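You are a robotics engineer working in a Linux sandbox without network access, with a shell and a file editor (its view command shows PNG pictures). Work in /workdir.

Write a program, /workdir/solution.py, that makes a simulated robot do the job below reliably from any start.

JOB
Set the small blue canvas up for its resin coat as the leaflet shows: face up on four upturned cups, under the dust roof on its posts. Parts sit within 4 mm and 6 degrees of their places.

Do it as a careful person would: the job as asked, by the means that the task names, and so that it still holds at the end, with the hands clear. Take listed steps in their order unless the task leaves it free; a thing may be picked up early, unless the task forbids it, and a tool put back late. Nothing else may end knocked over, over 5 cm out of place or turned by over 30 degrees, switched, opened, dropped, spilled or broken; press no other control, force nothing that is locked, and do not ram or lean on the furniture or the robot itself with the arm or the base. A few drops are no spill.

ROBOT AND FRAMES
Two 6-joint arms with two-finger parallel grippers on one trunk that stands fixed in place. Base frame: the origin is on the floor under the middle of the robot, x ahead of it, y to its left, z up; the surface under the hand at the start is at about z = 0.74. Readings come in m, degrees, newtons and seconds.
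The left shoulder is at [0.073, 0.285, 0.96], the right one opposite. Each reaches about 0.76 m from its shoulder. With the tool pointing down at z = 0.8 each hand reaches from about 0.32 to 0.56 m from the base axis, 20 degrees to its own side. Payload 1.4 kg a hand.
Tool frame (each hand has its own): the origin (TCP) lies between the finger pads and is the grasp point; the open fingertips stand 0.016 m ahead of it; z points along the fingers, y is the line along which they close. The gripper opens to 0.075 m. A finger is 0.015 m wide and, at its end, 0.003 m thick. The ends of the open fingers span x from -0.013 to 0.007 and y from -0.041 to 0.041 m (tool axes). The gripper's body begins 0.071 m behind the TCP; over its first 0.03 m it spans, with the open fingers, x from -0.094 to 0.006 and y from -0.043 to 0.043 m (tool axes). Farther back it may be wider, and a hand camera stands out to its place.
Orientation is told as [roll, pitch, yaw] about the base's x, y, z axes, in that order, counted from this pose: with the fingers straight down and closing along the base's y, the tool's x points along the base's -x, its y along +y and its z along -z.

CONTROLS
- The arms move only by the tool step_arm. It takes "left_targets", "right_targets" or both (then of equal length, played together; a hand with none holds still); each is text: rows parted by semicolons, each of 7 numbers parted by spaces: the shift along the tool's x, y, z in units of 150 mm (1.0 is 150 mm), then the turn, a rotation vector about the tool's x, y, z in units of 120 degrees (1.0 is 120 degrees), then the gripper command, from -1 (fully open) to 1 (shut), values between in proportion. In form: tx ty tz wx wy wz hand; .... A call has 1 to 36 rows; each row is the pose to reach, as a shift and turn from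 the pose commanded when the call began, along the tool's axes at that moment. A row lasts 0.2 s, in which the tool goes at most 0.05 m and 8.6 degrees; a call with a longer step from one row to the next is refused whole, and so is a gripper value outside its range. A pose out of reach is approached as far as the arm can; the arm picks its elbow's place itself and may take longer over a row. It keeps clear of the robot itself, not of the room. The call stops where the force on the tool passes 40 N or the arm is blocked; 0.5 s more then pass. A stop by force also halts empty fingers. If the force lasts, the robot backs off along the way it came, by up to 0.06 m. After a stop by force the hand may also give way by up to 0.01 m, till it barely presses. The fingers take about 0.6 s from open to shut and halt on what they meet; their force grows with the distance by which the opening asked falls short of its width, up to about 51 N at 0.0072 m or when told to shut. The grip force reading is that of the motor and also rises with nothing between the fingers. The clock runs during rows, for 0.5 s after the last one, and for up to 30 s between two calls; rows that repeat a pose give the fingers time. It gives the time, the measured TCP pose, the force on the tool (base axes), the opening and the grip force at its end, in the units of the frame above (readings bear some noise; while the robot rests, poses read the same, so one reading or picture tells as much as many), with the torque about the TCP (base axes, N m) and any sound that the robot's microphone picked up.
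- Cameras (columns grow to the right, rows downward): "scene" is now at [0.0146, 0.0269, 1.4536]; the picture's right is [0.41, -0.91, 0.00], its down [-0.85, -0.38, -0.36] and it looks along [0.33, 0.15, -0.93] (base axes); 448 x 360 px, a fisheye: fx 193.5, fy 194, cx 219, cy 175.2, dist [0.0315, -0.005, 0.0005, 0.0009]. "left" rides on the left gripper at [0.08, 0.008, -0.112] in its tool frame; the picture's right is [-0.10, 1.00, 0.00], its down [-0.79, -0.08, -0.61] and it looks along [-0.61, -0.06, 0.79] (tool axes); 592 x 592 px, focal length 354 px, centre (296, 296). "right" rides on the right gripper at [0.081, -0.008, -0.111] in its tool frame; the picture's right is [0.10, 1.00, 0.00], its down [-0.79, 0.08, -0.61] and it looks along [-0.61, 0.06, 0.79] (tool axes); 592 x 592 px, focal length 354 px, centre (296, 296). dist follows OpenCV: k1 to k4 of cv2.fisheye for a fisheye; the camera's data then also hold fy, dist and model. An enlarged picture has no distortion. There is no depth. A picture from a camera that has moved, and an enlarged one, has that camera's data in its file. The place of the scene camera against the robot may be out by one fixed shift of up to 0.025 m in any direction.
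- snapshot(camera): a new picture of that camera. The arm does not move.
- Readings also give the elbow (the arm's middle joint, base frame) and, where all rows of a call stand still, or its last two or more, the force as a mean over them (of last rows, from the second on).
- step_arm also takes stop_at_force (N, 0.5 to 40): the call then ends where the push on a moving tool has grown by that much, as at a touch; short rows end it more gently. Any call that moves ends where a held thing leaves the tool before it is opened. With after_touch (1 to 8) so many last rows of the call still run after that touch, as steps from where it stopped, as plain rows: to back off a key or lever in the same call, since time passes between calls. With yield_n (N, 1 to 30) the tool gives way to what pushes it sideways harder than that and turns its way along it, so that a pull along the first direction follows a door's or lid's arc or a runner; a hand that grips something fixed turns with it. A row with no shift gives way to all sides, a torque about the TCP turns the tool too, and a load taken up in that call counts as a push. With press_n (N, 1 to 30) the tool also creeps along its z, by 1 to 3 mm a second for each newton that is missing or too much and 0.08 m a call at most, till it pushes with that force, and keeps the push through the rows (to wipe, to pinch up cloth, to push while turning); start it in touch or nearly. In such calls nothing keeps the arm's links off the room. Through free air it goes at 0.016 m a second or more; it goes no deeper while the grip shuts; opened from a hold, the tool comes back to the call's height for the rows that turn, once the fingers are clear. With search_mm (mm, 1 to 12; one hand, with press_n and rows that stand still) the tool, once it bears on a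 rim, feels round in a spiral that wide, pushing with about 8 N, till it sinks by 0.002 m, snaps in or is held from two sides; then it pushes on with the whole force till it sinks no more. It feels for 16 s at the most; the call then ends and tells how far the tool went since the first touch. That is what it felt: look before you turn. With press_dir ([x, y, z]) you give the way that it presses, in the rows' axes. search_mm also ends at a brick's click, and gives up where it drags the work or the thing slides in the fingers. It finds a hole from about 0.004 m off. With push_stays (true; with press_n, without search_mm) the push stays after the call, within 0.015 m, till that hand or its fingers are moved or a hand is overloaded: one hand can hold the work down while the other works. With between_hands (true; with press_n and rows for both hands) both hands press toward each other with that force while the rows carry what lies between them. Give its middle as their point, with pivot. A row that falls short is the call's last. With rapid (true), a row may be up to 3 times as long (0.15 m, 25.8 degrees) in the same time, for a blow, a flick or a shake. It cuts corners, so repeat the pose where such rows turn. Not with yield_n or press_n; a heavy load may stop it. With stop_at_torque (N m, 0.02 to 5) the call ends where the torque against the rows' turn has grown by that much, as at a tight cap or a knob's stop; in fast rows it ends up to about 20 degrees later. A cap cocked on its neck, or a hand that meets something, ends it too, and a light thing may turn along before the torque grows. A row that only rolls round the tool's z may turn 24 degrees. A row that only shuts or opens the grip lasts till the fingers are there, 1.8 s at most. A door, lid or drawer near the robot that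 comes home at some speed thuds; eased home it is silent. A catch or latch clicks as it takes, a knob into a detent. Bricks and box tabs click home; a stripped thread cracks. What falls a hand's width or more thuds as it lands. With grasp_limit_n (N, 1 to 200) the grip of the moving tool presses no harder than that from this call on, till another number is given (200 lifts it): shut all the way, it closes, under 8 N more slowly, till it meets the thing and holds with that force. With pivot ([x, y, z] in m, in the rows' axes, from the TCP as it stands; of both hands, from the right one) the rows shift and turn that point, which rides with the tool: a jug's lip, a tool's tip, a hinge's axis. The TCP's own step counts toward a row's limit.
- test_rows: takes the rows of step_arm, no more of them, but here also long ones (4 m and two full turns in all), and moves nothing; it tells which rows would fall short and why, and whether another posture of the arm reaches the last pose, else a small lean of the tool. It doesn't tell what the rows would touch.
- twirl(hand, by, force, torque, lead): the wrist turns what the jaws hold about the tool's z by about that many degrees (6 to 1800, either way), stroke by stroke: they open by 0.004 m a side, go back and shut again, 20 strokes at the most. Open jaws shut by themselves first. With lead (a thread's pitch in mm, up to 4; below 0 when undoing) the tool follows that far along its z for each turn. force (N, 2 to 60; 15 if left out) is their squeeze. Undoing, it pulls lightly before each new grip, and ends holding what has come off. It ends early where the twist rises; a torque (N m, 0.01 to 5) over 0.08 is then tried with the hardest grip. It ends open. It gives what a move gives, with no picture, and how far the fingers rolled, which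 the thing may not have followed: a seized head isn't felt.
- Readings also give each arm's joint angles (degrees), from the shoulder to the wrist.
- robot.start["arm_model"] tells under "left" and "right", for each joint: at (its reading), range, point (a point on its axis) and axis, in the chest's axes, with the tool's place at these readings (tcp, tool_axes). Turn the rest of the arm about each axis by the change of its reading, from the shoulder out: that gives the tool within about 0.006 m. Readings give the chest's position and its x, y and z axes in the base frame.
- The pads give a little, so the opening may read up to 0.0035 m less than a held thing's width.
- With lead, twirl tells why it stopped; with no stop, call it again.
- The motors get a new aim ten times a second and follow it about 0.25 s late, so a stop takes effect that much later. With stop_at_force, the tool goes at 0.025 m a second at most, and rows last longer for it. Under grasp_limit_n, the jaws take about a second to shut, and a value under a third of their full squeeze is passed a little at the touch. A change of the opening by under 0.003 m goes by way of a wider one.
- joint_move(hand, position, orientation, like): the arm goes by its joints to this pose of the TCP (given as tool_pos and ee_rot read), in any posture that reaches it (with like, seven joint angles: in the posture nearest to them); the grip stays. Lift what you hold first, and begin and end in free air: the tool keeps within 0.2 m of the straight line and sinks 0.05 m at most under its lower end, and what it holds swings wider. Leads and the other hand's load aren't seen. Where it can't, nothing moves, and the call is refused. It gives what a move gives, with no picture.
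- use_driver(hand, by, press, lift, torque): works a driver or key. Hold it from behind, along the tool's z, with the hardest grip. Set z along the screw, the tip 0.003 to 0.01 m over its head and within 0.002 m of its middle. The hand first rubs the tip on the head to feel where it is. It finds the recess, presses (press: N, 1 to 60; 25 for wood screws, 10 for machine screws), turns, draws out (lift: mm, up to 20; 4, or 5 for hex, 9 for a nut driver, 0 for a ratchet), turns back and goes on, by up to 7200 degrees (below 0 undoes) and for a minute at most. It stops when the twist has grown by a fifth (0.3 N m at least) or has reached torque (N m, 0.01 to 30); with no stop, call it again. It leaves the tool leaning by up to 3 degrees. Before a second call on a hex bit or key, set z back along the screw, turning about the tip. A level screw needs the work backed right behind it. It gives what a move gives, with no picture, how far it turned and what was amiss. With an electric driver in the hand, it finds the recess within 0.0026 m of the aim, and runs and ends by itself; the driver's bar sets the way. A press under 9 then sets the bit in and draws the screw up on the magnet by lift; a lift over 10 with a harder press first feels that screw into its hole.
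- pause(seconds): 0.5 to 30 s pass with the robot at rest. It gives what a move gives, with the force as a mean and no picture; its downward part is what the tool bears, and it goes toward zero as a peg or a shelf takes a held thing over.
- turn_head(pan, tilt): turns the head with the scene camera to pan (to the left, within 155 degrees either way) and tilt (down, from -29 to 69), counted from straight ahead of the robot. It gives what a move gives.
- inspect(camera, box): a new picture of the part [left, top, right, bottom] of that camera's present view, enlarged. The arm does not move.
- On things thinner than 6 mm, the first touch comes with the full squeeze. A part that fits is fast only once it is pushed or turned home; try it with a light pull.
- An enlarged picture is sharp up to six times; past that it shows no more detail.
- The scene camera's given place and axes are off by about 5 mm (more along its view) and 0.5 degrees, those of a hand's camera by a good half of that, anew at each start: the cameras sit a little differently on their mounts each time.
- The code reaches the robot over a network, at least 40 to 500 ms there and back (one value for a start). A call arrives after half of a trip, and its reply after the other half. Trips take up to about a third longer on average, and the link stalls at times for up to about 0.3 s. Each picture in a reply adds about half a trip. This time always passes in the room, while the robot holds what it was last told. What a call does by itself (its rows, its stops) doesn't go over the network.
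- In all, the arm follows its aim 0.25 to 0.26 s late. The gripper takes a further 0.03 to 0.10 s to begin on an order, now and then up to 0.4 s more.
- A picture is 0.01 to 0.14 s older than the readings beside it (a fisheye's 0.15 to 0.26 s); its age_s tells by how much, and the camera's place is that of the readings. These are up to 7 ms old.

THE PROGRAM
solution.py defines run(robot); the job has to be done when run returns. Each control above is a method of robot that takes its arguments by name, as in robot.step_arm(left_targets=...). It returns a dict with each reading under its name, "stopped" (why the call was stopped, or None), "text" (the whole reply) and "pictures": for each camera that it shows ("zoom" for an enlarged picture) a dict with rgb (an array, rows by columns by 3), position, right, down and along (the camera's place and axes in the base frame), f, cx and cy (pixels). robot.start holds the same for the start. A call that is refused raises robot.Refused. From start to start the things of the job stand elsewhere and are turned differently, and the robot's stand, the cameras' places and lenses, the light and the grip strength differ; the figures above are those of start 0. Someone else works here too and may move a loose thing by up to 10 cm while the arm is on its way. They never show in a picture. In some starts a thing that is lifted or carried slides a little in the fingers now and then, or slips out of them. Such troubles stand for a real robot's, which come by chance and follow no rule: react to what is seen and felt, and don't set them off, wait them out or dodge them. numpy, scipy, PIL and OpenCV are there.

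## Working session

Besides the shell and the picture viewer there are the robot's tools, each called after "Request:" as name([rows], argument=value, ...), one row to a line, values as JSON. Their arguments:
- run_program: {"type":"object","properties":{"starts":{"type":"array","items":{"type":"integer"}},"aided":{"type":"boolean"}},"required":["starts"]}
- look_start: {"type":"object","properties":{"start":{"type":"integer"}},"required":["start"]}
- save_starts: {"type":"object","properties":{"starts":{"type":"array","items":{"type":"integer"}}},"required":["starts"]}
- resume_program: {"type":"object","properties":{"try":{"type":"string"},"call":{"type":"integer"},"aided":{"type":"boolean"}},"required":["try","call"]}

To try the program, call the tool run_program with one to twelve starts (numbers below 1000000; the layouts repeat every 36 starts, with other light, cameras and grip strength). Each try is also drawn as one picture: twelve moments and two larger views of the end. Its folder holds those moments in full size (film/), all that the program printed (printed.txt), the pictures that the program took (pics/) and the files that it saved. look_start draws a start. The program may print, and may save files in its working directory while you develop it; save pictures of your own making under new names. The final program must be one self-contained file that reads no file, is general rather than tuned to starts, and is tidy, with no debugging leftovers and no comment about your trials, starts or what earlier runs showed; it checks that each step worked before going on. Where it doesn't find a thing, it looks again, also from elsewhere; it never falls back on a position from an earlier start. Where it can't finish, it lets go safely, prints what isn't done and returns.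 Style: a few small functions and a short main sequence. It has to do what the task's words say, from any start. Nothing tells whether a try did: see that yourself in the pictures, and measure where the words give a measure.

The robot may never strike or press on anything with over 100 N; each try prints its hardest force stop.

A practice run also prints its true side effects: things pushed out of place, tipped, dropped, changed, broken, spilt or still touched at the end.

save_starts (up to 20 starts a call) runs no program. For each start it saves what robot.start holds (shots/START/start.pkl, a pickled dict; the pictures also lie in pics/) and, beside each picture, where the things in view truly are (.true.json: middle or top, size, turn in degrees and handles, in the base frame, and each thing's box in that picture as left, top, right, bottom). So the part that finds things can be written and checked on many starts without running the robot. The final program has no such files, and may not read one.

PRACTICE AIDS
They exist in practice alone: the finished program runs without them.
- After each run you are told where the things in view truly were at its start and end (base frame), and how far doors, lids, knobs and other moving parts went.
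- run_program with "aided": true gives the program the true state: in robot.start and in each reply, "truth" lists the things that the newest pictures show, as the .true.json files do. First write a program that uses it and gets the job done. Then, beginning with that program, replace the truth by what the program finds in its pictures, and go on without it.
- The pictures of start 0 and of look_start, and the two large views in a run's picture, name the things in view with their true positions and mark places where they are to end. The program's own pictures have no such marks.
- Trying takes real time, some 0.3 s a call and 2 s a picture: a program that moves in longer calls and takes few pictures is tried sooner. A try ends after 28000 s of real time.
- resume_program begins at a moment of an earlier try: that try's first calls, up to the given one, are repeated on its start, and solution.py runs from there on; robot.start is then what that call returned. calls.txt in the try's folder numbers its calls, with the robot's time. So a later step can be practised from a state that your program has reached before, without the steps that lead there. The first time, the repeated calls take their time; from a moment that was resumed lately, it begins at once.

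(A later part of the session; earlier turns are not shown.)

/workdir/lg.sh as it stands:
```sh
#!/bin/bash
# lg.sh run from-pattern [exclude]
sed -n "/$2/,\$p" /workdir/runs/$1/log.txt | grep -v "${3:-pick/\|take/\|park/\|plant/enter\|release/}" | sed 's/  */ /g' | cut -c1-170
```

```bash
cd /workdir && grep '==\|TROUBLE\|SOUND' runs/024_start0/log.txt | cut -c1-70; ./lg.sh 024_start0 '== canvas' 'feel/reg\|feel tray\|park'| sed '/== post/,$d' | head -32 | cut -c1-150
```

```text
[23 13s] == cup [ 325.5 -419.9  740. ] yaw -0.0 lean 0.0 -> [443.5  60
[62 125s] == cup [ 308.6 -187.5  740. ] yaw -0.0 lean 0.0 -> [445.4 -3
[94 188s] == cup [ 298.7 -299.7  740. ] yaw -0.0 lean 0.0 -> [343.4  5
[120 240s] == cup [ 246.3 -374.5  740. ] yaw -0.0 lean 0.0 -> [345.2 -
[146 291s] == canvas [ 455.  -261.7  775. ] yaw -0.2 lean 0.0 -> [394.
[176 356s] == post [ 393.3 -379.6  744. ] yaw -0.0 lean 0.0 -> [477.3 
[228 453s] TROUBLE a post does not enter its socket
[239 465s] == post [  98.5 -484.8  938.3] yaw -57.3 lean 33.3 -> [477.
[260 501s] TROUBLE a post does not enter its socket
[270 514s] == post [  96.5 -483.   940.4] yaw -57.4 lean 32.3 -> [477.
[297 558s] TROUBLE a post does not enter its socket
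[307 570s] == post [  97.5 -482.9  940.4] yaw -57.5 lean 30.0 -> [477.
[331 611s] TROUBLE a post does not enter its socket
[342 623s] == post [  95.9 -484.2  943.4] yaw -57.6 lean 31.4 -> [474.
[363 658s] TROUBLE a post does not enter its socket
[373 670s] == post [ 103.1 -484.9  943.1] yaw -56.8 lean 31.5 -> [474.
[415 742s] TROUBLE a post does not enter its socket
[425 755s] == post [ 102.3 -484.6  944.2] yaw -57.3 lean 31.6 -> [474.
[463 809s] == post [ 437.6 -379.7  744. ] yaw 0.0 lean 0.0 -> [303.9 1
[515 895s] == post [ 479.8 -379.5  744. ] yaw -0.0 lean 0.0 -> [479.8 
[566 977s] == post [ 522.5 -379.4  744. ] yaw -0.0 lean 0.0 -> [308.7 
[597 1035s] TROUBLE a post does not enter its socket
[608 1046s] == post [ 108.7 -505.   925.6] yaw -62.2 lean 13.6 -> [ 30
[635 1090s] TROUBLE a post does not enter its socket
[645 1100s] == post [ 108.7 -506.4  925.2] yaw -62.3 lean 13.3 -> [ 30
[672 1146s] TROUBLE a post does not enter its socket
[682 1156s] == post [ 109.7 -506.2  924.8] yaw -62.1 lean 13.4 -> [ 30
[712 1205s] TROUBLE a post does not enter its socket
[146 291s] == canvas [ 455. -261.7 775. ] yaw -0.2 lean 0.0 -> [394.2 9.8 789. ] yaw 91.2 lean 0.0
[146 291s] way 0 20 slant -25
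[147 301s] pick_by_edge/travel r n27 [ 366.1 -248. 835.2] lag [-1.4 -1.7 -1.3] q [ 41 32 156 -62 -60 55] w 75.1 g 0.1 F [-0.9, -1.9, 4.6]
[148 301s] fit98 pick_by_edge/refit canvas sh 0.78 n 82 [ 454.8 -261.9 775. ] yaw -0.0 lean 0.0 d [-0.2 -0.3 0. ] T [471, -265, 784] -90.0 0 E [-1.3 -
[149 305s] pick_by_edge/glide r n16 [ 367. -246.3 810.6] lag [-0.5 0. -0.9] q [ 41 41 154 -70 -61 56] w 75.1 g 0.1 F [1.3, -0.8, -1.3]
[150 309s] pick_by_edge/glide r n17 [ 395.5 -261. 800.5] lag [-1.3 -0.2 -1.4] q [ 34 47 151 -79 -56 64] w 75.1 g 0.1 F [1.1, 1.1, 1.8]
[151 314s] pick_by_edge/glide r n24 [ 395.6 -261.3 824.7] lag [ 1.1 -0.5 -1.2] q [ 34 39 153 -73 -56 64] w 15.3 g 13.8 F [1.1, 1.2, -2.8]
[152 316s] take/grip r n8 [ 395.5 -261. 824.7] lag [ 1. -0.2 -1.2] q [ 34 39 153 -73 -56 63] w 14.9 g 18.3 F [1.1, -0.1, -2.5]
[153 319s] take/glide r n13 [ 389.2 -262.8 849.5] lag [-5.2 -2. -6.4] q [ 35 29 155 -63 -55 63] w 14.9 g 19.0 F [-2.4, -1.7, 1.2]
[153 319s] lay 1 30
[154 324s] align/travel r n16 [345.2 6.5 901.5] lag [-0.8 -3.1 -2.6] q [ 68 48 77 60 -62 -3] w 14.9 g 18.4 F [-0.2, -5.0, -0.9]
[156 324s] fit101 align/feel canvas sh 0.71 n 116 [403.7 6.8 853. ] yaw -0.1 lean 31.0 d [0.9 0.4 0. ] T [425, 4, 859] -90.0 31 E [-1.8 -1.1 1.7]
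[157 330s] align/glide r n21 [342.3 6.1 871.4] lag [-2.8 -1.8 -7.6] q [ 68 49 81 54 -62 -2] w 14.9 g 18.4 F [0.2, 1.7, -1.1]
[159 330s] fit104 align/feel canvas sh 0.53 n 86 [397.8 8. 827.6] yaw 1.3 lean 31.4 d [ 0.4 -1.7 0. ] T [421, 5, 832] -89.0 31 E [-3.7 -0.7 3.3]
[159 330s] miss [-5.6 -2. 0. ] h 4.1 lead [0. 0. 0.]
[160 335s] align/glide r n19 [343. 9.1 877.1] lag [-3.4 -1.1 -6.5] q [ 68 49 80 55 -62 -2] w 14.9 g 18.1 F [0.6, -1.4, -0.8]
[162 335s] fit107 align/feel canvas sh 0.57 n 94 [401.2 10. 831. ] yaw 1.0 lean 31.2 d [ 0.1 0.5 -0. ] T [424, 7, 837] -89.0 31 E [-3.3 -0.7 1.7]
[162 335s] miss [-2.2 0. 0. ] h 7.5 lead [1.7 0.6 4.7]
[163 340s] lay/glide r n14 [343.7 9. 868.3] lag [-2.6 -0.7 -7.8] q [ 68 50 80 53 -62 -2] w 14.9 g 18.6 F [0.6, 0.3, -2.1]
[164 340s] fit108 lay/refit canvas sh 0.56 n 92 [401.6 9.8 823.6] yaw 1.1 lean 31.2 d [ 0.1 -0.1 0. ] T [424, 7, 829] -89.0 31 E [-2.8 -1. 2.3]
[165 345s] lay/glide r n24 [341.6 11.9 815.6] lag [0.1 2.3 8.2] q [ 69 57 82 45 -63 -3] w 74.7 g 0.1 F [-1.1, 1.8, 0.6]
[166 345s] fit109 lay/refit canvas sh 0.34 n 50 [405.6 8.3 789. ] yaw -5.2 lean 0.0 d [11.4 -1.5 0. ] T [436, 7, 798] -86.0 0 E [-14.6 -2.5 0. ]
[167 349s] lay/glide r n15 [313.8 23.1 822.4] lag [-0.5 0.2 -0.4] q [ 73 58 76 56 -62 -11] w 74.7 g 0.0 F [-0.5, 3.6, 0.0]
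[173 356s] fit110 update/refit tray sh 0.82 n 304 [394.4 9.9 740. ] yaw 91.1 lean 0.0 d [0.2 0.1 0. ] T [410, 6, 753] -89.0 0 E [0.2 0.1 0. ]
[173 356s] fit111 run/update canvas sh 0.47 n 114 [400.8 9.3 789. ] yaw 93.1 lean 0.0 d [ 6.5 -0.7 0. ] T [436, 7, 798] -86.0 0 E [-19.5 -1.7 0. ]
[174 356s] fit112 update/refit canvas sh 0.35 n 85 [380.3 7.9 789. ] yaw 93.8 lean 0.0 d [-14. -2. 0.] T [436, 7, 798] -86.0 0 E [-40. -3. 0.]
[175 356s] fit113 find/refit canvas sh 0.56 n 134 [353.9 -35.5 775. ] yaw 1.1 lean 0.0 d [-0.3 0.5 0. ] T [436, 7, 798] -86.0 0 E [-66.5 -46.4 -14. ]
[176 356s] fit114 find/refit canvas sh 0.55 n 133 [352.6 51.4 775. ] yaw 1.1 lean 0.0 d [ 0.1 -0.4 0. ] T [436, 7, 798] -86.0 0 E [-67.7 40.5 -14. ]
```

```bash
cd /workdir; ls src; wc -l src/*; cat build.sh lg.sh
```

```text
10_geom.py
20_vision.py
30_shapes.py
40_kin.py
50_arm.py
60_bench.py
70_handle.py
80_job.py
base0.py
dbg.py
dev.py
kin0.py
mot0.py
t_all.py
t_cal.py
t_cup.py
t_dith.py
   72 src/10_geom.py
  147 src/20_vision.py
  179 src/30_shapes.py
   63 src/40_kin.py
  219 src/50_arm.py
  158 src/60_bench.py
  207 src/70_handle.py
   65 src/80_job.py
   30 src/base0.py
   47 src/dbg.py
   78 src/dev.py
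   19 src/kin0.py
   16 src/mot0.py
   20 src/t_all.py
   22 src/t_cal.py
   16 src/t_cup.py
   20 src/t_dith.py
 1378 total
#!/bin/bash
# build.sh [extra files appended]
cd /workdir; cat src/[1-9]*.py "$@" > solution.py; python3 -m py_compile solution.py
#!/bin/bash
# lg.sh run from-pattern [exclude]
sed -n "/$2/,\$p" /workdir/runs/$1/log.txt | grep -v "${3:-pick/\|take/\|park/\|plant/enter\|release/}" | sed 's/  */ /g' | cut -c1-170
```

```bash
cd /workdir; cat src/10_geom.py src/20_vision.py src/30_shapes.py
```

```text
import itertools
from contextlib import suppress

import cv2
import numpy as np
from numpy.linalg import inv, norm
from scipy import ndimage
from scipy.optimize import least_squares
from scipy.spatial.transform import Rotation


class Trouble(Exception):
    """A step did not work as meant."""


# ---------------------------------------------------------------- poses (4 x 4; m, degrees)


def pose(place=(0, 0, 0), axes=np.eye(3)):
    out = np.eye(4)
    out[:3, :3], out[:3, 3] = axes, place
    return out


def shift(x=0, y=0, z=0):
    return pose((x, y, z))


def turn(axis, degrees):
    i, j = {"x": (1, 2), "y": (2, 0), "z": (0, 1)}[axis]
    c, s = np.cos(np.radians(degrees)), np.sin(np.radians(degrees))
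    out = np.tile(np.eye(4), np.shape(degrees) + (1, 1))
    out[..., i, i], out[..., i, j], out[..., j, i], out[..., j, j] = c, -s, s, c
    return out


def from_vector(v):
    """The pose of a shift and a rotation vector, six numbers in all."""
    return pose(v[:3], Rotation.from_rotvec(v[3:], degrees=True).as_matrix())


def to_vector(at):
    return np.r_[at[:3, 3], Rotation.from_matrix(at[:3, :3]).as_rotvec(degrees=True)]


def apply(at, points):
    """Points moved by a pose, or a list of points moved by each of many poses."""
    place = at[:3, 3] if at.ndim == 2 else at[..., None, :3, 3]
    return np.asarray(points) @ np.swapaxes(at[..., :3, :3], -1, -2) + place


def yaw(at):
    return np.degrees(np.arctan2(at[1, 0] - at[0, 1], at[0, 0] + at[1, 1]))


def lean(at):
    return np.degrees(np.arccos(np.clip(at[2, 2], -1, 1)))


def wrap(degrees, period=360):
    return (degrees + period / 2) % period - period / 2


def apart(a, b):
    return norm(a[:2, 3] - b[:2, 3])



def about(frame, spread):
    """A spread of shifts and turns along the axes of a frame, as a spread of the origin's pose."""
    axes = frame[:3, :3]
    return np.block([[axes, np.radians(np.cross(frame[:3, 3], axes.T).T)], [0 * axes, axes]]) * spread

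# ---------------------------------------------------------------- fitting outlines to pictures
# An edge point is a row of: place, tangent, outward direction, and the change of
# (brightness, warmth, greenness) on crossing it outward; no change given means any change.


class View:
    """A pinhole picture, its camera's pose and the pixels that the robot does not cover."""

    def __init__(self, picture, at):
        self.rgb, self.at, self.f = picture["rgb"], at, picture["f"]
        self.centre = np.array([picture["cx"], picture["cy"]]) - .5
        r, g, b = cv2.split(np.log(cv2.GaussianBlur(self.rgb.astype(np.float32), (0, 0), .9) + 12))
        self.tone = cv2.merge([(r + g + b) / 3, r - b, g - r])
        self.free = np.zeros(r.shape, np.uint8)
        self.free[3:-3, 3:-3] = 1

    def pixels(self, points):
        local = apply(inv(self.at), points)
        return self.centre + self.f * local[..., :2] / np.maximum(local[..., 2:], .005)

    def cover(self, points):
        hull = cv2.convexHull(self.pixels(points).astype(np.int32))
        cv2.fillConvexPoly(self.free, hull, 0)


def sample(image, pixels):
    return cv2.remap(image, np.float32(pixels), None, cv2.INTER_LINEAR, borderMode=cv2.BORDER_REPLICATE)


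def crossings(view, edges, at, reach):
    """Edge strength along each visible point's normal, and the point's motion with the pose."""
    points, axes = apply(at, edges[:, :3]), at[:3, :3]
    seen = sample(view.free, view.pixels(points)[None])[0] > 0 if len(points) else []
    if np.sum(seen) < 8:
        return np.zeros((0, 2 * reach + 1)), np.zeros((0, 6))
    edges, points = edges[seen], points[seen]
    pixels = view.pixels(points)
    rates = np.stack([view.pixels(points + 1e-5 * axis) - pixels for axis in axes.T], 1) / 1e-5
    normal = np.einsum("na,nap->np", edges[:, 3:6], rates)[:, ::-1] * [1, -1]
    pull = np.einsum("nap,np->na", rates, normal)
    scale = (np.sign(np.sum(pull * edges[:, 6:9], 1)) / (norm(normal, axis=1) + 1e-9))[:, None]
    normal, pull = normal * scale, pull * scale
    line = sample(view.tone, pixels[:, None] + normal[:, None] * np.arange(-reach - 2, reach + 3)[:, None])
    change, expected = line[:, 4:] - line[:, :-4], edges[:, 9:]
    size = np.sum(expected ** 2, 1)[:, None]
    strength = np.where(size > 0, np.einsum("nkc,nc->nk", change, expected) / (size + 1e-9),
                        norm(change, axis=2) / .15)
    return strength, np.c_[pull, np.radians(np.cross(edges[:, :3], pull))]


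def search(view, edges, at, spread):
    """The move within spread (a 6 x n root of a covariance) that lays most points on edges."""
    _, rates = crossings(view, edges, at, 1)
    mean, cov = np.zeros(spread.shape[1]), np.eye(spread.shape[1]) * 1.5
    if not len(rates):
        return mean
    rates = rates @ spread
    reach = int(np.clip(3.5 * np.median(norm(rates, axis=1)), 8, 160))
    strength = np.clip(crossings(view, edges, at, reach)[0], 0, 1)
    draws = np.random.default_rng(0).standard_normal((3000, len(mean)))
    for _ in range(9):
        moves = mean + draws @ np.linalg.cholesky(cov).T
        offsets = moves @ rates.T
        width = max(1., .3 * np.median(offsets.std(0)))
        soft = ndimage.gaussian_filter1d(ndimage.maximum_filter1d(strength, int(2 * width) | 1), width / 2)
        soft[:, [0, -1]] = 0
        index = np.clip(np.rint(offsets).astype(int) + reach, 0, 2 * reach)
        score = soft[np.arange(len(rates)), index].mean(1) - .004 * np.sum(moves ** 2, 1)
        best = moves[np.argsort(-score)[:60]]
        mean, cov = best.mean(0), np.atleast_2d(np.cov(best.T)) + .1 * cov
    return best[0]


def nearest_edges(strength, reach):
    """Per point: the offset of the likeliest edge in pixels, and its strength up to 1."""
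    left, mid, right = strength[:, :-2], strength[:, 1:-1], strength[:, 2:]
    offset = np.arange(1 - reach, reach) + (right - left) / np.maximum(2 * (2 * mid - left - right), 1e-6)
    peak = np.where((mid >= left) & (mid >= right) & (mid > .25), np.minimum(mid, 1), 0)
    best = np.arange(len(mid)), np.argmax(peak * np.exp(-(offset / reach) ** 2 * 2), 1)
    return np.where(peak[best] > 0, offset[best], reach), peak[best]


class Fit:
    """A shape fitted to views: its pose, that pose's spread, the share of its edges found."""

    def __init__(self, views, shape, guess, spread, coarse=True):
        spread = np.diag(spread) if np.ndim(spread) == 1 else spread
        move = np.zeros(spread.shape[1])
        if coarse:
            move = search(views[0], shape((inv(guess) @ views[0].at)[:3, 3]), guess, spread)
        for reach in (9, 6, 4, 3, 3):
            at = guess @ from_vector(spread @ move)
            found = [crossings(view, shape((inv(at) @ view.at)[:3, 3]), at, reach) for view in views]
            offset, weight = nearest_edges(np.vstack([f[0] for f in found]), reach)
            rates = np.vstack([f[1] for f in found]) @ spread
            wanted = offset + rates @ move
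            for _ in range(4):
                trust = weight / (1 + ((wanted - rates @ move) / (reach / 3)) ** 2) ** 2
                information = rates.T * trust @ rates + np.eye(len(move))
                move = np.linalg.solve(information, rates.T @ (trust * wanted))
        self.at = guess @ from_vector(spread @ move)
        self.spread = spread @ inv(np.linalg.cholesky(information)).T
        self.count = np.sum((weight > 0) & (abs(wanted - rates @ move) < 1.5))
        self.share = self.count / max(len(weight), 20)
        self.hidden = len(weight) < 20


def edge_maps(view, change, warmth, blur):
    """For 16 directions: where an edge of that kind, with that warmth inside it, is near."""
    maps = []
    for angle in np.arange(16) * np.pi / 8:
        outer, inner = (cv2.warpAffine(view.tone, np.array([[1, 0, -d * np.cos(angle)], [0, 1, -d * np.sin(angle)]]),
                                       view.free.shape[::-1], borderMode=cv2.BORDER_REPLICATE) for d in (1.5, -1.5))
        step = outer - inner
        strength = step @ change / (change @ change) if any(change) else norm(step, axis=2) / .15
        maps.append(strength * (warmth[0] < inner[..., 1]) * (inner[..., 1] < warmth[1]) * view.free)
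    maps = np.float32(np.clip(maps, 0, 1) * (maps > .9 * np.max(maps, 0)))
    return np.array([cv2.blur(cv2.dilate(m, np.ones((blur, blur))), (3, 3)) for m in maps])


def candidates(view, shape, warmth, places, turns, count):
    """The likeliest poses of a shape among a grid of places and a list of turns."""
    maps, best, best_turn = {}, np.zeros(places.shape[:2]), np.zeros(places.shape[:2], int)
    for (k, turned), strip in itertools.product(enumerate(turns), np.array_split(range(len(places)), 4)):
        edges = shape(apply(inv(turned), view.at[:3, 3] - places[strip].mean((0, 1))))
        edges = edges[np.linspace(0, len(edges) - 1, 56).astype(int)]
        points = places[strip][:, :, None] + apply(turned, edges[:, :3])
        pixels = view.pixels(points)
        along, out = (view.pixels(points + .001 * edges[:, i:i + 3] @ turned[:3, :3].T) - pixels for i in (3, 6))
        flip = np.sign(along[..., 1] * out[..., 0] - along[..., 0] * out[..., 1])
        sector = np.rint(np.arctan2(-along[..., 0] * flip, along[..., 1] * flip) * 8 / np.pi).astype(int) % 16
        u, v = np.moveaxis(np.clip(pixels + .5, 0, np.array(view.free.shape[::-1]) - 1).astype(int), -1, 0)
        score = 0
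        for i, change in enumerate(edges[:, 9:]):
            if tuple(change) not in maps:
                maps[tuple(change)] = edge_maps(view, change, warmth, 7)
            score = score + maps[tuple(change)][sector[..., i], v[..., i], u[..., i]]
        best_turn[strip] = np.where(score > best[strip], k, best_turn[strip])
        best[strip] = np.maximum(score, best[strip])
    poses = []
    for _ in range(count):
        i, j = np.unravel_index(best.argmax(), best.shape)
        poses.append(pose(places[i, j]) @ turns[best_turn[i, j]])
        best[norm(places - places[i, j], axis=2) < .03] = 0
    return poses


# ---------------------------------------------------------------- the parts' shapes
# A part's frame lies in the middle of its foot, z upward.

WARMER, COLDER, BRIGHTER, DARKER, REDDER, ANY = np.array(
    [[0, .25, 0], [0, -.2, 0], [.2, 0, 0], [-.1, 0, 0], [0, 0, -.3], [0, 0, 0]])


def ring(radius, z, change, half=(0, 0), centre=(0, 0), gap=.004):
    """Edge points of a level circle or, with half sides, of a rounded rectangle."""
    count = int(np.clip(1.6 * radius / gap, 0 if any(half) else 6, 12))
    rows = []
    for k, (sx, sy) in enumerate([(1, 1), (-1, 1), (-1, -1), (1, -1)]):
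        corner, following = np.multiply(half, (sx, sy)), np.multiply(half, (-sy, sx))
        steps = int(norm(following - corner) / gap + .1)
        rows += [[*corner, k + (i + .5) / count] for i in range(count)]
        rows += [[*(corner + (following - corner) * (i + .5) / steps), k + 1] for i in range(steps)]
    x, y, quarter = np.array(rows).T
    c, s, o = np.cos(quarter * np.pi / 2), np.sin(quarter * np.pi / 2), np.zeros(len(x))
    return np.c_[centre[0] + x + radius * c, centre[1] + y + radius * s, o + z,
                 -s, c, o, c, s, o, np.tile(change, (len(x), 1))]


def outline(eye, low, high, change, sides=0, ends=(True, True), **where):
    """Silhouette, seen from eye, of the solid between two rings, each given as (radius, z)."""
    foot = ring(*low, change, **where)
    rise = foot[:, 6:9] * (high[0] - low[0]) + [0, 0, high[1] - low[1]]
    top = foot + np.pad(rise, ((0, 0), (0, 9)))
    facing = np.sum(np.cross(foot[:, 3:6], rise) * (eye - foot[:, :3]), 1) > 0
    parts = [foot[(facing == (eye[2] > low[1])) & bool(ends[0])], top[(facing != (eye[2] > high[1])) & bool(ends[1])]]
    if sides:
        middle = np.r_[where.get("centre", (0, 0)), low[1]]
        slope, away = (high[0] - low[0]) / (high[1] - low[1]), eye - middle
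        cosine = (low[0] + slope * away[2]) / (norm(away[:2]) + 1e-9)
        for sign in (1, -1) if abs(cosine) < 1 else ():
            angle = np.arctan2(away[1], away[0]) + sign * np.arccos(cosine)
            out = np.array([np.cos(angle), np.sin(angle), 0])
            up = out * slope + [0, 0, 1]
            parts.append([np.r_[middle + out * low[0] + up * (high[1] - low[1]) * (i + .5) / sides,
                                up, out, change] for i in range(sides)])
    return np.vstack(parts)


CORNERS = np.array([(1, 1), (-1, 1), (-1, -1), (1, -1)])
PADS, SOCKETS = CORNERS * .05, CORNERS * (.105, .085)
SLOTS = [(0, y) for y in (-.066, -.022, .022, .066)]
TABLE, FLOOR, SOCKET_TOP, BLOCK_TOP = .74, .004, .026, .035
CUP_HEIGHT, CANVAS_HALF, CANVAS_THICK, POST_LENGTH, SKIRT = .045, .075, .018, .12, .019
LEAFLET_FACE = shift(y=-.094) @ turn("x", 62)
FINGER = np.array([[7.3, 1.9, 13.2], [7.1, 6.6, -12.6], [6.9, 23, -51.2],
                   [-5.1, .3, 16.5], [-18.4, .3, 1.8], [-28.2, .3, -14]]) / 1000


def tray_edges(eye):
    return np.vstack([outline(eye, (.012, 0), (.012, .014), WARMER, half=(.113, .093))]
                     + [ring(.0061, SOCKET_TOP, BRIGHTER, centre=c) for c in SOCKETS]
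                     + [ring(.0116, SOCKET_TOP, DARKER, centre=c) for c in SOCKETS]
                     + [ring(.0202, .0076, DARKER, centre=c) for c in PADS])


def cup_edges(eye):
    return outline(eye, (.0255, 0), (.0189, CUP_HEIGHT), WARMER, sides=6, gap=.003)


def canvas_edges(eye):
    return np.vstack([outline(eye, (.002, .0005), (.002, .0175), change, half=(.073, .073), gap=gap)
                      for change, gap in [(WARMER, .004), (ANY, .006)]])


def post_edges(eye, start=.002):
    return outline(eye, (.0059, start), (.0059, .118), ANY, sides=24, ends=(start < .01, True))


def holder_edges(eye):
    return ring(.001, .026, ANY, half=(.021, .085))


def full_holder_edges(eye):
    return np.vstack([holder_edges(eye)] + [
        outline(eye, (.0059, .026), (.0059, .122), ANY, sides=16, ends=(False, True), centre=c) for c in SLOTS])


def knob_edges(eye):
    return np.vstack([outline(eye, (.0142, .04), (.0142, .051), REDDER, sides=3, ends=(False, True), gap=.002),
                      outline(eye, (.0135, .022), (.0135, .03), REDDER, ends=(True, False))])


def roof_edges(eye):
    return np.vstack([outline(eye, (.0063, 0), (.0063, .0215), WARMER, half=(.113, .093)), knob_edges(eye)])


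def leaflet_edges(_):
    edges = ring(.001, 0, DARKER * 1.5, half=(.209, .147), centre=(0, .148), gap=.008)
    axes = LEAFLET_FACE[:3, :3].T
    return np.c_[apply(LEAFLET_FACE, edges[:, :3]), edges[:, 3:6] @ axes, edges[:, 6:9] @ axes, edges[:, 9:]]


def finger_edges(width):
    rows = []
    for side in (1, -1):
        p = (FINGER + [0, width / 2, 0]) * [1, side, 1]
        rows += [np.r_[p[0] - [0, side * .001, 0], 0, 1, 0, 1, 0, 1, .3, 0, 0]] * 3
        rows += [np.r_[p[i] + (p[i + 1] - p[i]) * t, p[i + 1] - p[i], 0, side * out, 0, .3, 0, 0]
                 for i, out in [(0, 1), (1, 1), (3, -1), (4, -1)] for t in np.linspace(.08, .92, 12)]
    return np.array(rows)


def solid(half_x, half_y, low, high, rounding=0, at=np.eye(4)):
    """An upright box with rounded corners: its middle's pose, half sizes and corner radius."""
    return at @ shift(z=(low + high) / 2), np.array([half_x, half_y, (high - low) / 2]), rounding


def rod(radius, low, high, centre=(0, 0)):
    return solid(radius, radius, low, high, radius, shift(*centre))


def distance(points, solids):
    """Each point's distance from the nearest solid, negative inside."""
    flat, least = np.reshape(points, (-1, 3)), 1.
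    for at, half, rounding in solids:
        x, y, z = (abs(apply(inv(at), flat)) - half + [rounding, rounding, 0]).T
        side = np.hypot(np.maximum(x, 0), np.maximum(y, 0)) + np.minimum(np.maximum(x, y), 0) - rounding
        least = np.minimum(least, np.hypot(np.maximum(side, 0), np.maximum(z, 0))
                           + np.minimum(np.maximum(side, z), 0))
    return np.broadcast_to(least, len(flat)).reshape(np.shape(points)[:-1])


# name: edges, solids, turn that leaves it looking the same, range of its colour's warmth
KINDS = {
    "tray": (tray_edges, [solid(.125, .105, 0, .014, .012)] + [rod(.012, 0, SOCKET_TOP, c) for c in SOCKETS],
             180, (-.3, .6)),
    "cup": (cup_edges, [rod(.0255, 0, .015), rod(.0235, .015, .03), rod(.021, .03, CUP_HEIGHT)], 0, (-2, -.1)),
    "canvas": (canvas_edges, [solid(CANVAS_HALF, CANVAS_HALF, 0, CANVAS_THICK)], 90, (-3, .5)),
    "block": (None, [solid(.05, .05, 0, BLOCK_TOP)], 90, None),
    "holder": (holder_edges, [solid(.022, .086, 0, .026)], 180, (.35, 1.2)),
    "post": (post_edges, [rod(.006, 0, POST_LENGTH)], 0, (.5, 1.3)),
    "roof": (roof_edges, [solid(.119, .099, 0, .022), rod(.014, .022, .052)], 180, (-.3, .65)),
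    "leaflet": (leaflet_edges, [solid(.21, .149, -.06, 0, at=LEAFLET_FACE @ shift(y=.149)),
                                solid(.2, .085, 0, .03)], 360, (-.3, .6)),
}


class Part:
    """A thing on the table, with its pose as last seen."""

    def __init__(self, name, at=None):
        self.name, self.at = name, at
        self.place = None  # where it belongs, in the tray's frame
        self.touched = False
        self.edges, self.body, self.period, self.warmth = KINDS[name]

    def solids(self, at=None):
        return [((self.at if at is None else at) @ own, half, rounding) for own, half, rounding in self.body]

    def corners(self, at=None):
        signs = np.array(list(itertools.product((1, -1), repeat=3)))
        return np.vstack([apply(own, signs * half) for own, half, _ in self.solids(at)])

    def shell(self):
        """Points spread over its body, in its own frame."""
        points = []
        for own, half, rounding in self.body:
            grid = np.array(list(itertools.product(*[np.linspace(-h, h, int(h / .012) + 2) for h in half])))
            if rounding == half[0]:
                grid[:, :2] /= np.maximum(norm(grid[:, :2], axis=1, keepdims=True) / rounding, 1)
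            points.append(apply(own, grid[(grid[:, 2] < half[2]) | (half[2] > .02)]))
        return np.vstack(points)

    def unhidden(self, at, others):
        """Its shape at that pose, less the edge points that other parts hide."""
        solids = [s for other in others if other is not self for s in other.solids()]

        def shape(eye):
            edges = self.edges(eye)
            rays = eye - edges[:, :3]
            steps = np.arange(.004, .2, .004)[:, None, None] * rays / norm(rays, axis=1)[:, None]
            return edges[distance(apply(at, edges[:, :3] + steps), solids).min(0) > .001]
        return shape
```

```bash
cd /workdir; cat src/40_kin.py src/50_arm.py
```

```text
# ---------------------------------------------------------------- the arms' geometry

SIDES = {"left": 1, "right": -1}
DOWN = turn("y", 180)
LIMITS = np.array([[-140, -84, 24, -84, -80, -114], [140, 114, 171, 84, 80, 114]])
FULL_OPEN = .075
PINCH = shift(-.003, 0, .008)  # the middle of the pads' ends, in the tool's frame
# Balls (x, y, z, radius in mm) that stand for one shut finger and for the rest of the hand.
FINGER_BALLS = np.array([[-1, 1, 9, 7], [-9, 2, -8, 12], [-4, 8, -33, 12], [-27, 5, -32, 12], [-7, 14, -60, 15],
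                         [-35, 12, -60, 15], [-62, 5, -62, 12], [-88, 2, -66, 10]]) / 1000
HAND_BALLS = np.array([[x, y, -85, 16] for x in (-10, -44, -80) for y in (-30, 0, 30)]
                      + [[-44, 0, z, 33] for z in (-115, -145, -170)]
                      + [[-85, 0, -112, 18], [87, 0, -121, 24], [52, 0, -120, 12], [20, 0, -120, 12]]) / 1000
# Convex pieces (mm) that cover half of the shut hand in its own camera's picture.
HAND_MASK = [[(9, -1, 15), (9, 4, 15), (-5, -1, 18), (-19, -1, 3), (-29, -1, -14), (9, 9, -13), (9, -1, -13)],
             [(9, 9, -12), (9, -1, -12), (-29, -1, -12), (-55, -1, -60), (9, -1, -70), (9, 26, -50), (9, 32, -70)],
             [(8, -45, -63), (8, 32, -63), (-20, 45, -100), (-20, 30, -140), (-20, -45, -140)]]


def links(side, q):
    """Poses of the shoulder, elbow, two wrist links and tool for (many sets of) joint angles."""
    q = np.moveaxis(q, -1, 0)
    shoulder = shift(.06, .3 * SIDES[side], .96) @ turn("z", q[0]) @ shift(.02) @ turn("y", q[1])
    elbow = shoulder @ shift(z=.264) @ turn("y", q[2] - 90)
    upper_wrist = elbow @ shift(.245, 0, .06) @ turn("y", q[3] - 90)
    wrist = upper_wrist @ shift(z=-.074) @ turn("x", q[4])
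    return shoulder, elbow, upper_wrist, wrist, wrist @ turn("z", q[5]) @ shift(-.044, 0, -.1663) @ DOWN


def joint_angles(side, tool):
    """Joint angles for (many) tool poses; beyond reach the elbow's falls under its limit."""
    x, y, z = np.moveaxis((tool @ [.044, 0, .1663, -1])[..., :3] * -1 - [.06, .3 * SIDES[side], .96], -1, 0)
    swing = np.arctan2(y, x)
    m = turn("z", -np.degrees(swing)) @ tool @ DOWN
    pitch = np.arctan2(m[..., 0, 2], m[..., 2, 2])
    out, up = np.hypot(x, y) - .02 + .074 * np.sin(pitch), z + .074 * np.cos(pitch)
    span, a, b = np.hypot(out, up), .264, np.hypot(.245, .06)
    lift = np.arctan2(out, up) - np.arccos(np.clip((a * a + span ** 2 - b * b) / (2 * a * span), -1, 1))
    bend = (np.arccos(np.clip((span ** 2 - a * a - b * b) / (2 * a * b), -1, 1)) + np.arctan2(.06, .245)
            - 5 * np.maximum(span - a - b, 0))
    return np.degrees(np.stack([swing, lift, bend, pitch + np.pi - lift - bend,
                                -np.arcsin(np.clip(m[..., 1, 2], -1, 1)),
                                np.arctan2(m[..., 1, 0], m[..., 1, 1])], -1))


def arm_balls(frames, opening):
    """Centres and radii of the balls that stand for an arm."""
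    shoulder, elbow, upper_wrist, _, tool = frames
    finger = FINGER_BALLS + [0, opening / 2, 0, 0]
    sets = [(tool, np.vstack([finger, finger * [1, -1, 1, 1], HAND_BALLS])),
            (upper_wrist, np.array([[0, 0, 0, .042], [.065, 0, -.074, .036], [.05, 0, -.03, .03]])),
            (elbow, np.array([[0, 0, 0, .05]] + [[x, 0, .06, .035] for x in (.06, .11, .16, .2)])),
            (shoulder, np.array([[0, 0, z, .036] for z in (.1, .15, .2)]))]
    return (np.concatenate([apply(at, balls[:, :3]) for at, balls in sets], -2),
            np.concatenate([balls[:, 3] for _, balls in sets]))


def line(start, end, count):
    """That many poses on the straight way from start to end, the end included."""
    move = to_vector(inv(start) @ end)
    return np.array([start @ from_vector(move * (i + 1) / count) for i in range(count)])


# ---------------------------------------------------------------- moving an arm

# A fading shake of the joints' aims, about as wide as their friction, lets them settle.
SHAKE = np.array([.7, 1.8, -1.8, 1.3, .95, .95])
ROOM = [solid(1, 1.5, 0, TABLE, at=shift(1.1)), solid(.155, .42, .86, .895), rod(.06, 0, 1.6)]


def camera_pose(picture):
    u, _, v = np.linalg.svd(np.array([picture["right"], picture["down"], picture["along"]]).T)
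    return pose(picture["position"], u @ v)


class Arm:
    """One arm. Its poses are true ones, in the frame in which the head camera maps the table."""

    def __init__(self, bench, side):
        self.bench, self.side = bench, side
        self.error = np.zeros(9)  # the joints' offsets and the shoulder's shift
        self.local = pose()  # what the last look adds to these errors, near where it was taken
        self.aim = self.joints()  # the joint angles last ordered
        self.aim_sure = self.calibrated = False
        self.opening = FULL_OPEN
        self.held = self.hold = None  # the part in the fingers and its pose in the tool's frame
        picture = bench.now["pictures"][side]
        mount = inv(self.reading()) @ camera_pose(picture)
        fingers = Fit([View(picture, mount)], lambda _: finger_edges(self.width()), pose(), [.004] * 3 + [.05] * 3)
        self.mount = inv(fingers.at) @ mount if fingers.share > .5 else mount
        self.rest = np.array([75 * SIDES[side], -2, 100, 74, 0, 0])

    def reading(self):
        axes = Rotation.from_euler("xyz", self.bench.now[self.side + "_ee_rot"], degrees=True).as_matrix()
        return pose(self.bench.now[self.side + "_tool_pos"], axes) @ DOWN

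    def width(self):
        return self.bench.now[self.side + "_grip_width"]

    def joints(self):
        return joint_angles(self.side, self.reading())

    def frames(self, q):
        base = self.local @ pose(self.error[6:])
        return [base @ at for at in links(self.side, q + self.error[:6])]

    def tool(self):
        return self.frames(self.joints())[-1]

    def solve(self, tool):
        return joint_angles(self.side, inv(self.local @ pose(self.error[6:])) @ tool) - self.error[:6]

    def learn(self, sightings):
        """Fits the arm's errors to pairs of joint readings and true tool poses."""
        def misfit(error):
            gaps = [to_vector(inv(true) @ pose(error[6:]) @ links(self.side, q + error[:6])[-1])
                    / ([.0017] * 3 + [.3] * 3) for q, true in sightings]
            return np.concatenate(gaps + [error / [.5, .7, .7, 3, 2.5, 5, .02, .02, .005]])
        self.error = least_squares(misfit, self.error, x_scale=[1] * 6 + [.005] * 3, loss="soft_l1", f_scale=2).x

    def slack(self, q):
        """Degrees left to the nearest joint limit."""
        true = q + self.error[:6] - np.clip(self.error[:6], -3, 3)
        return np.minimum(np.minimum(q, true) - LIMITS[0], LIMITS[1] - np.maximum(q, true)).min(-1)

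    def clearance(self, q, solids, opening):
        centres, radii = arm_balls(self.frames(q), opening)
        return (distance(centres, solids) - radii).min(-1)

    def obstacles(self, *but):
        other = self.bench.arms["left" if self.side == "right" else "right"]
        centres, radii = arm_balls(other.frames(other.joints()), FULL_OPEN)
        low, high = (centres - radii[:, None]).min(0), (centres + radii[:, None]).max(0)
        return (ROOM + [(pose((low + high) / 2), (high - low) / 2, 0)]
                + [s for part in self.bench.parts if part not in (self.held, *but) for s in part.solids()])

    def strain(self, tools, opening, part, margin=1):
        """How awkward each tool pose is: near a joint's limit, near an obstacle, the wrist bent."""
        q = self.solve(tools)
        tight = np.maximum(0, 1 - self.slack(q) / (14 * margin))
        near = np.maximum(0, 1 - self.clearance(q, self.obstacles(part), opening) / (.012 * margin))
        straight = np.maximum(0, 80 - q[..., 2]) / 20
        return 10 * tight ** 2 + 10 * near ** 2 + straight ** 2 + (q[..., 4] / 70) ** 2 + (q[..., 5] / 110) ** 2

    def play(self, path, openings=None, **options):
        """Sends a list of joint angles as rows of tool poses."""
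        openings = np.broadcast_to(self.opening if openings is None else openings, len(path))
        for first in range(0, len(path), 36):
            back = inv(links(self.side, self.aim)[-1])
            chunk = slice(first, first + 36)
            rows = [np.r_[to_vector(back @ at) / ([.15] * 3 + [120] * 3), np.clip(1 - 2 * gap / FULL_OPEN, -1, 1)]
                    for at, gap in zip(links(self.side, np.array(path[chunk]))[-1], openings[chunk])]
            text = "; ".join(" ".join(f"{value:.6f}" for value in row) for row in rows)
            reply = self.bench.call("step_arm", **{self.side + "_targets": text}, **options)
            self.aim, self.opening = path[chunk][-1], openings[chunk][-1]
            if self.held:
                self.held.at = self.tool() @ self.hold
            if reply["stopped"]:
                self.aim, self.aim_sure = self.joints(), False
                raise Trouble(f"the {self.side} arm stopped: {reply['stopped']}")

    def jump(self, q):
        """Goes by the robot's own joint move, after which the aim is known exactly."""
        at = links(self.side, q)[-1]
        angles = Rotation.from_matrix((at @ DOWN)[:3, :3]).as_euler("xyz", degrees=True)
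        reply = self.bench.call("joint_move", hand=self.side, position=at[:3, 3].tolist(),
                                orientation=angles.tolist())
        self.aim_sure = not reply["stopped"]
        self.aim = q if self.aim_sure else self.joints()

    def glide(self, target, pace=.008, settle=14, opening=None):
        """Moves the tool straight to a pose, or through poses, by pace a row, and lets it settle."""
        poses = target
        if np.ndim(target) == 2:
            start = self.frames(self.aim)[-1]
            move = to_vector(inv(start) @ target)
            poses = line(start, target, int(max(norm(move[:3]) / pace, norm(move[3:]) / 3)) + 1)
        path = self.solve(poses)
        if self.slack(path[-1]) < -3.5:
            raise Trouble(f"the {self.side} arm cannot reach there")
        fade = np.r_[np.full(len(path), .8), np.linspace(1, 0, settle)] * bool(settle)
        path = np.vstack([path] + [path[-1]] * settle)
        if opening is not None:
            opening = np.pad(np.broadcast_to(opening, len(poses)), (0, settle), "edge")
        self.play(path + np.outer(fade * (-1) ** np.arange(len(path)), SHAKE), opening)

    def route(self, goal):
        """A bowed way in joint space that keeps the arm and its load clear of everything."""
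        t = np.linspace(0, 1, 25)[:, None]
        straight, bows = self.aim + (goal - self.aim) * t, np.sin(np.pi * t * [1, 2, 3])
        solids, rng = self.obstacles(), np.random.default_rng(0)
        if self.held:
            load = apply(self.hold, self.held.shell())

        def costs(paths):
            frames = self.frames(paths)
            centres, radii = arm_balls(frames, self.width())
            room = (distance(centres, solids) - radii).min(-1)
            tipping = 0
            if self.held:
                room = np.minimum(room, distance(apply(frames[-1], load), solids).min(-1))
                tipping = (1 - (frames[-1] @ self.hold)[..., 2, 2]).mean(-1)
            way = np.pad(np.cumsum(norm(np.diff(frames[-1][..., :3, 3], axis=-2), axis=-1), -1), ((0, 0), (1, 0)))
            wanted = np.minimum(.03, np.minimum(room[:, :1] + .4 * way, room[:, -1:] + .4 * (way[:, -1:] - way)))
            short = np.maximum(wanted - room, 0)
            over = np.maximum(min(0, self.slack(straight).min()) - self.slack(paths), 0)
            return (way[:, -1] + norm(np.diff(paths, axis=-2), axis=-1).sum(-1) / 400 + 3 * tipping
                    + 30 * short.max(-1) + 60 * short.mean(-1) + .2 * over.max(-1)), short.max(-1)

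        best, spread = np.zeros((3, 6)), np.outer([1, .5, .35], [6, 16, 16, 16, 6, 6])
        for attempt in range(30):
            tries = np.concatenate([[best], best + rng.standard_normal((50, 3, 6)) * spread * rng.random((50, 1, 1))])
            cost, short = costs(straight + bows @ tries)
            best, spread = tries[cost.argmin()], spread * .93
            if attempt >= 5 and short[cost.argmin()] < .004:
                break
        if short[cost.argmin()] > .022:
            raise Trouble(f"the {self.side} arm finds no clear way")
        return straight + bows @ best

    def travel(self, goal, opening=None):
        """Goes through free air to a tool pose or to joint angles, starting and ending gently."""
        self.local = pose()
        if not self.aim_sure:
            self.jump(self.joints())
        path = self.route(self.solve(goal) if goal.ndim == 2 else goal)
        tools = links(self.side, path)[-1]
        moves = np.array([to_vector(step) for step in inv(tools[:-1]) @ tools[1:]])
        effort = np.r_[0, np.cumsum(np.max([norm(moves[:, :3], axis=1) / .04, norm(moves[:, 3:], axis=1) / 7.5,
                                            abs(np.diff(path, axis=0)).max(1) / 10], 0) + 1e-6)]
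        count = int(effort[-1]) + 4
        speed = np.minimum(np.minimum(np.arange(count), np.arange(count)[::-1]) + 1, 4)
        marks = np.cumsum(speed) / speed.sum() * effort[-1]
        self.play(np.array([np.interp(marks, effort, joint) for joint in path.T]).T, opening)

    def park(self):
        if abs(self.aim - self.rest).max() > 3:
            self.travel(self.rest)

    def grip(self, opening, force=200, rows=4):
        self.play([self.aim] * rows, opening, grasp_limit_n=force)

    def look(self):
        """A picture from the hand, with the hand itself masked."""
        tool = self.tool()
        view = View(self.bench.call("snapshot", camera=self.side)["pictures"][self.side], tool @ self.mount)
        for block, side in itertools.product(HAND_MASK, (1, -1)):
            view.cover(apply(tool, (np.array(block) / 1000 + [0, self.width() / 2, 0]) * [1, side, 1]))
        return view

    def register(self, part, metres=.004, degrees=.5, needed=True):
        """Looks at a mapped part and sets the hand's pose, which may be out by that much, right by it."""
        view = self.look()
        spread = about(inv(part.at) @ view.at, [metres] * 3 + [degrees] * 3)
        fit = Fit([view], part.unhidden(part.at, self.bench.parts), part.at, spread)
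        if fit.share > .5:
            self.local, spread = part.at @ inv(fit.at) @ self.local, fit.spread
        elif needed:
            raise Trouble(f"the {part.name} is not where it was")
        view.at = self.tool() @ self.mount
        return view, spread

    def calibrate(self):
        """Looks at the tray from several sides to learn how the true pose differs from the readings."""
        tray, sightings, self.error = self.bench.the("tray"), [], np.zeros(9)
        around, tilt, roll = np.random.default_rng(0).uniform([-120, -20, -25], [120, 30, 25], (600, 3)).T
        choices = self.solve(pose(tray.at[:3, 3]) @ turn("z", around) @ turn("y", -tilt) @ turn("x", roll)
                             @ DOWN @ pose(-apply(self.mount, [0, -.07, .29])))
        choices = choices[(self.slack(choices) > 15) & (self.clearance(choices, self.obstacles(), FULL_OPEN) > .07)]
        novelty = -abs(choices[:, 4:]).sum(1)
        for _ in range(4):
            q = choices[novelty.argmax()]
            novelty = np.minimum(novelty if sightings else np.inf, norm((choices - q) * [1, 1, 1, 1, 1, .5], axis=1))
            self.travel(q)
            self.register(tray, *((.008, 2) if sightings else (.016, 4)))
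            sightings.append((self.joints(), self.tool()))
            self.learn(sightings)
        self.park()
        if apart(self.bench.refit(tray).at, tray.at) > .002:
            raise Trouble("the tray has been moved")
        self.calibrated = True
```

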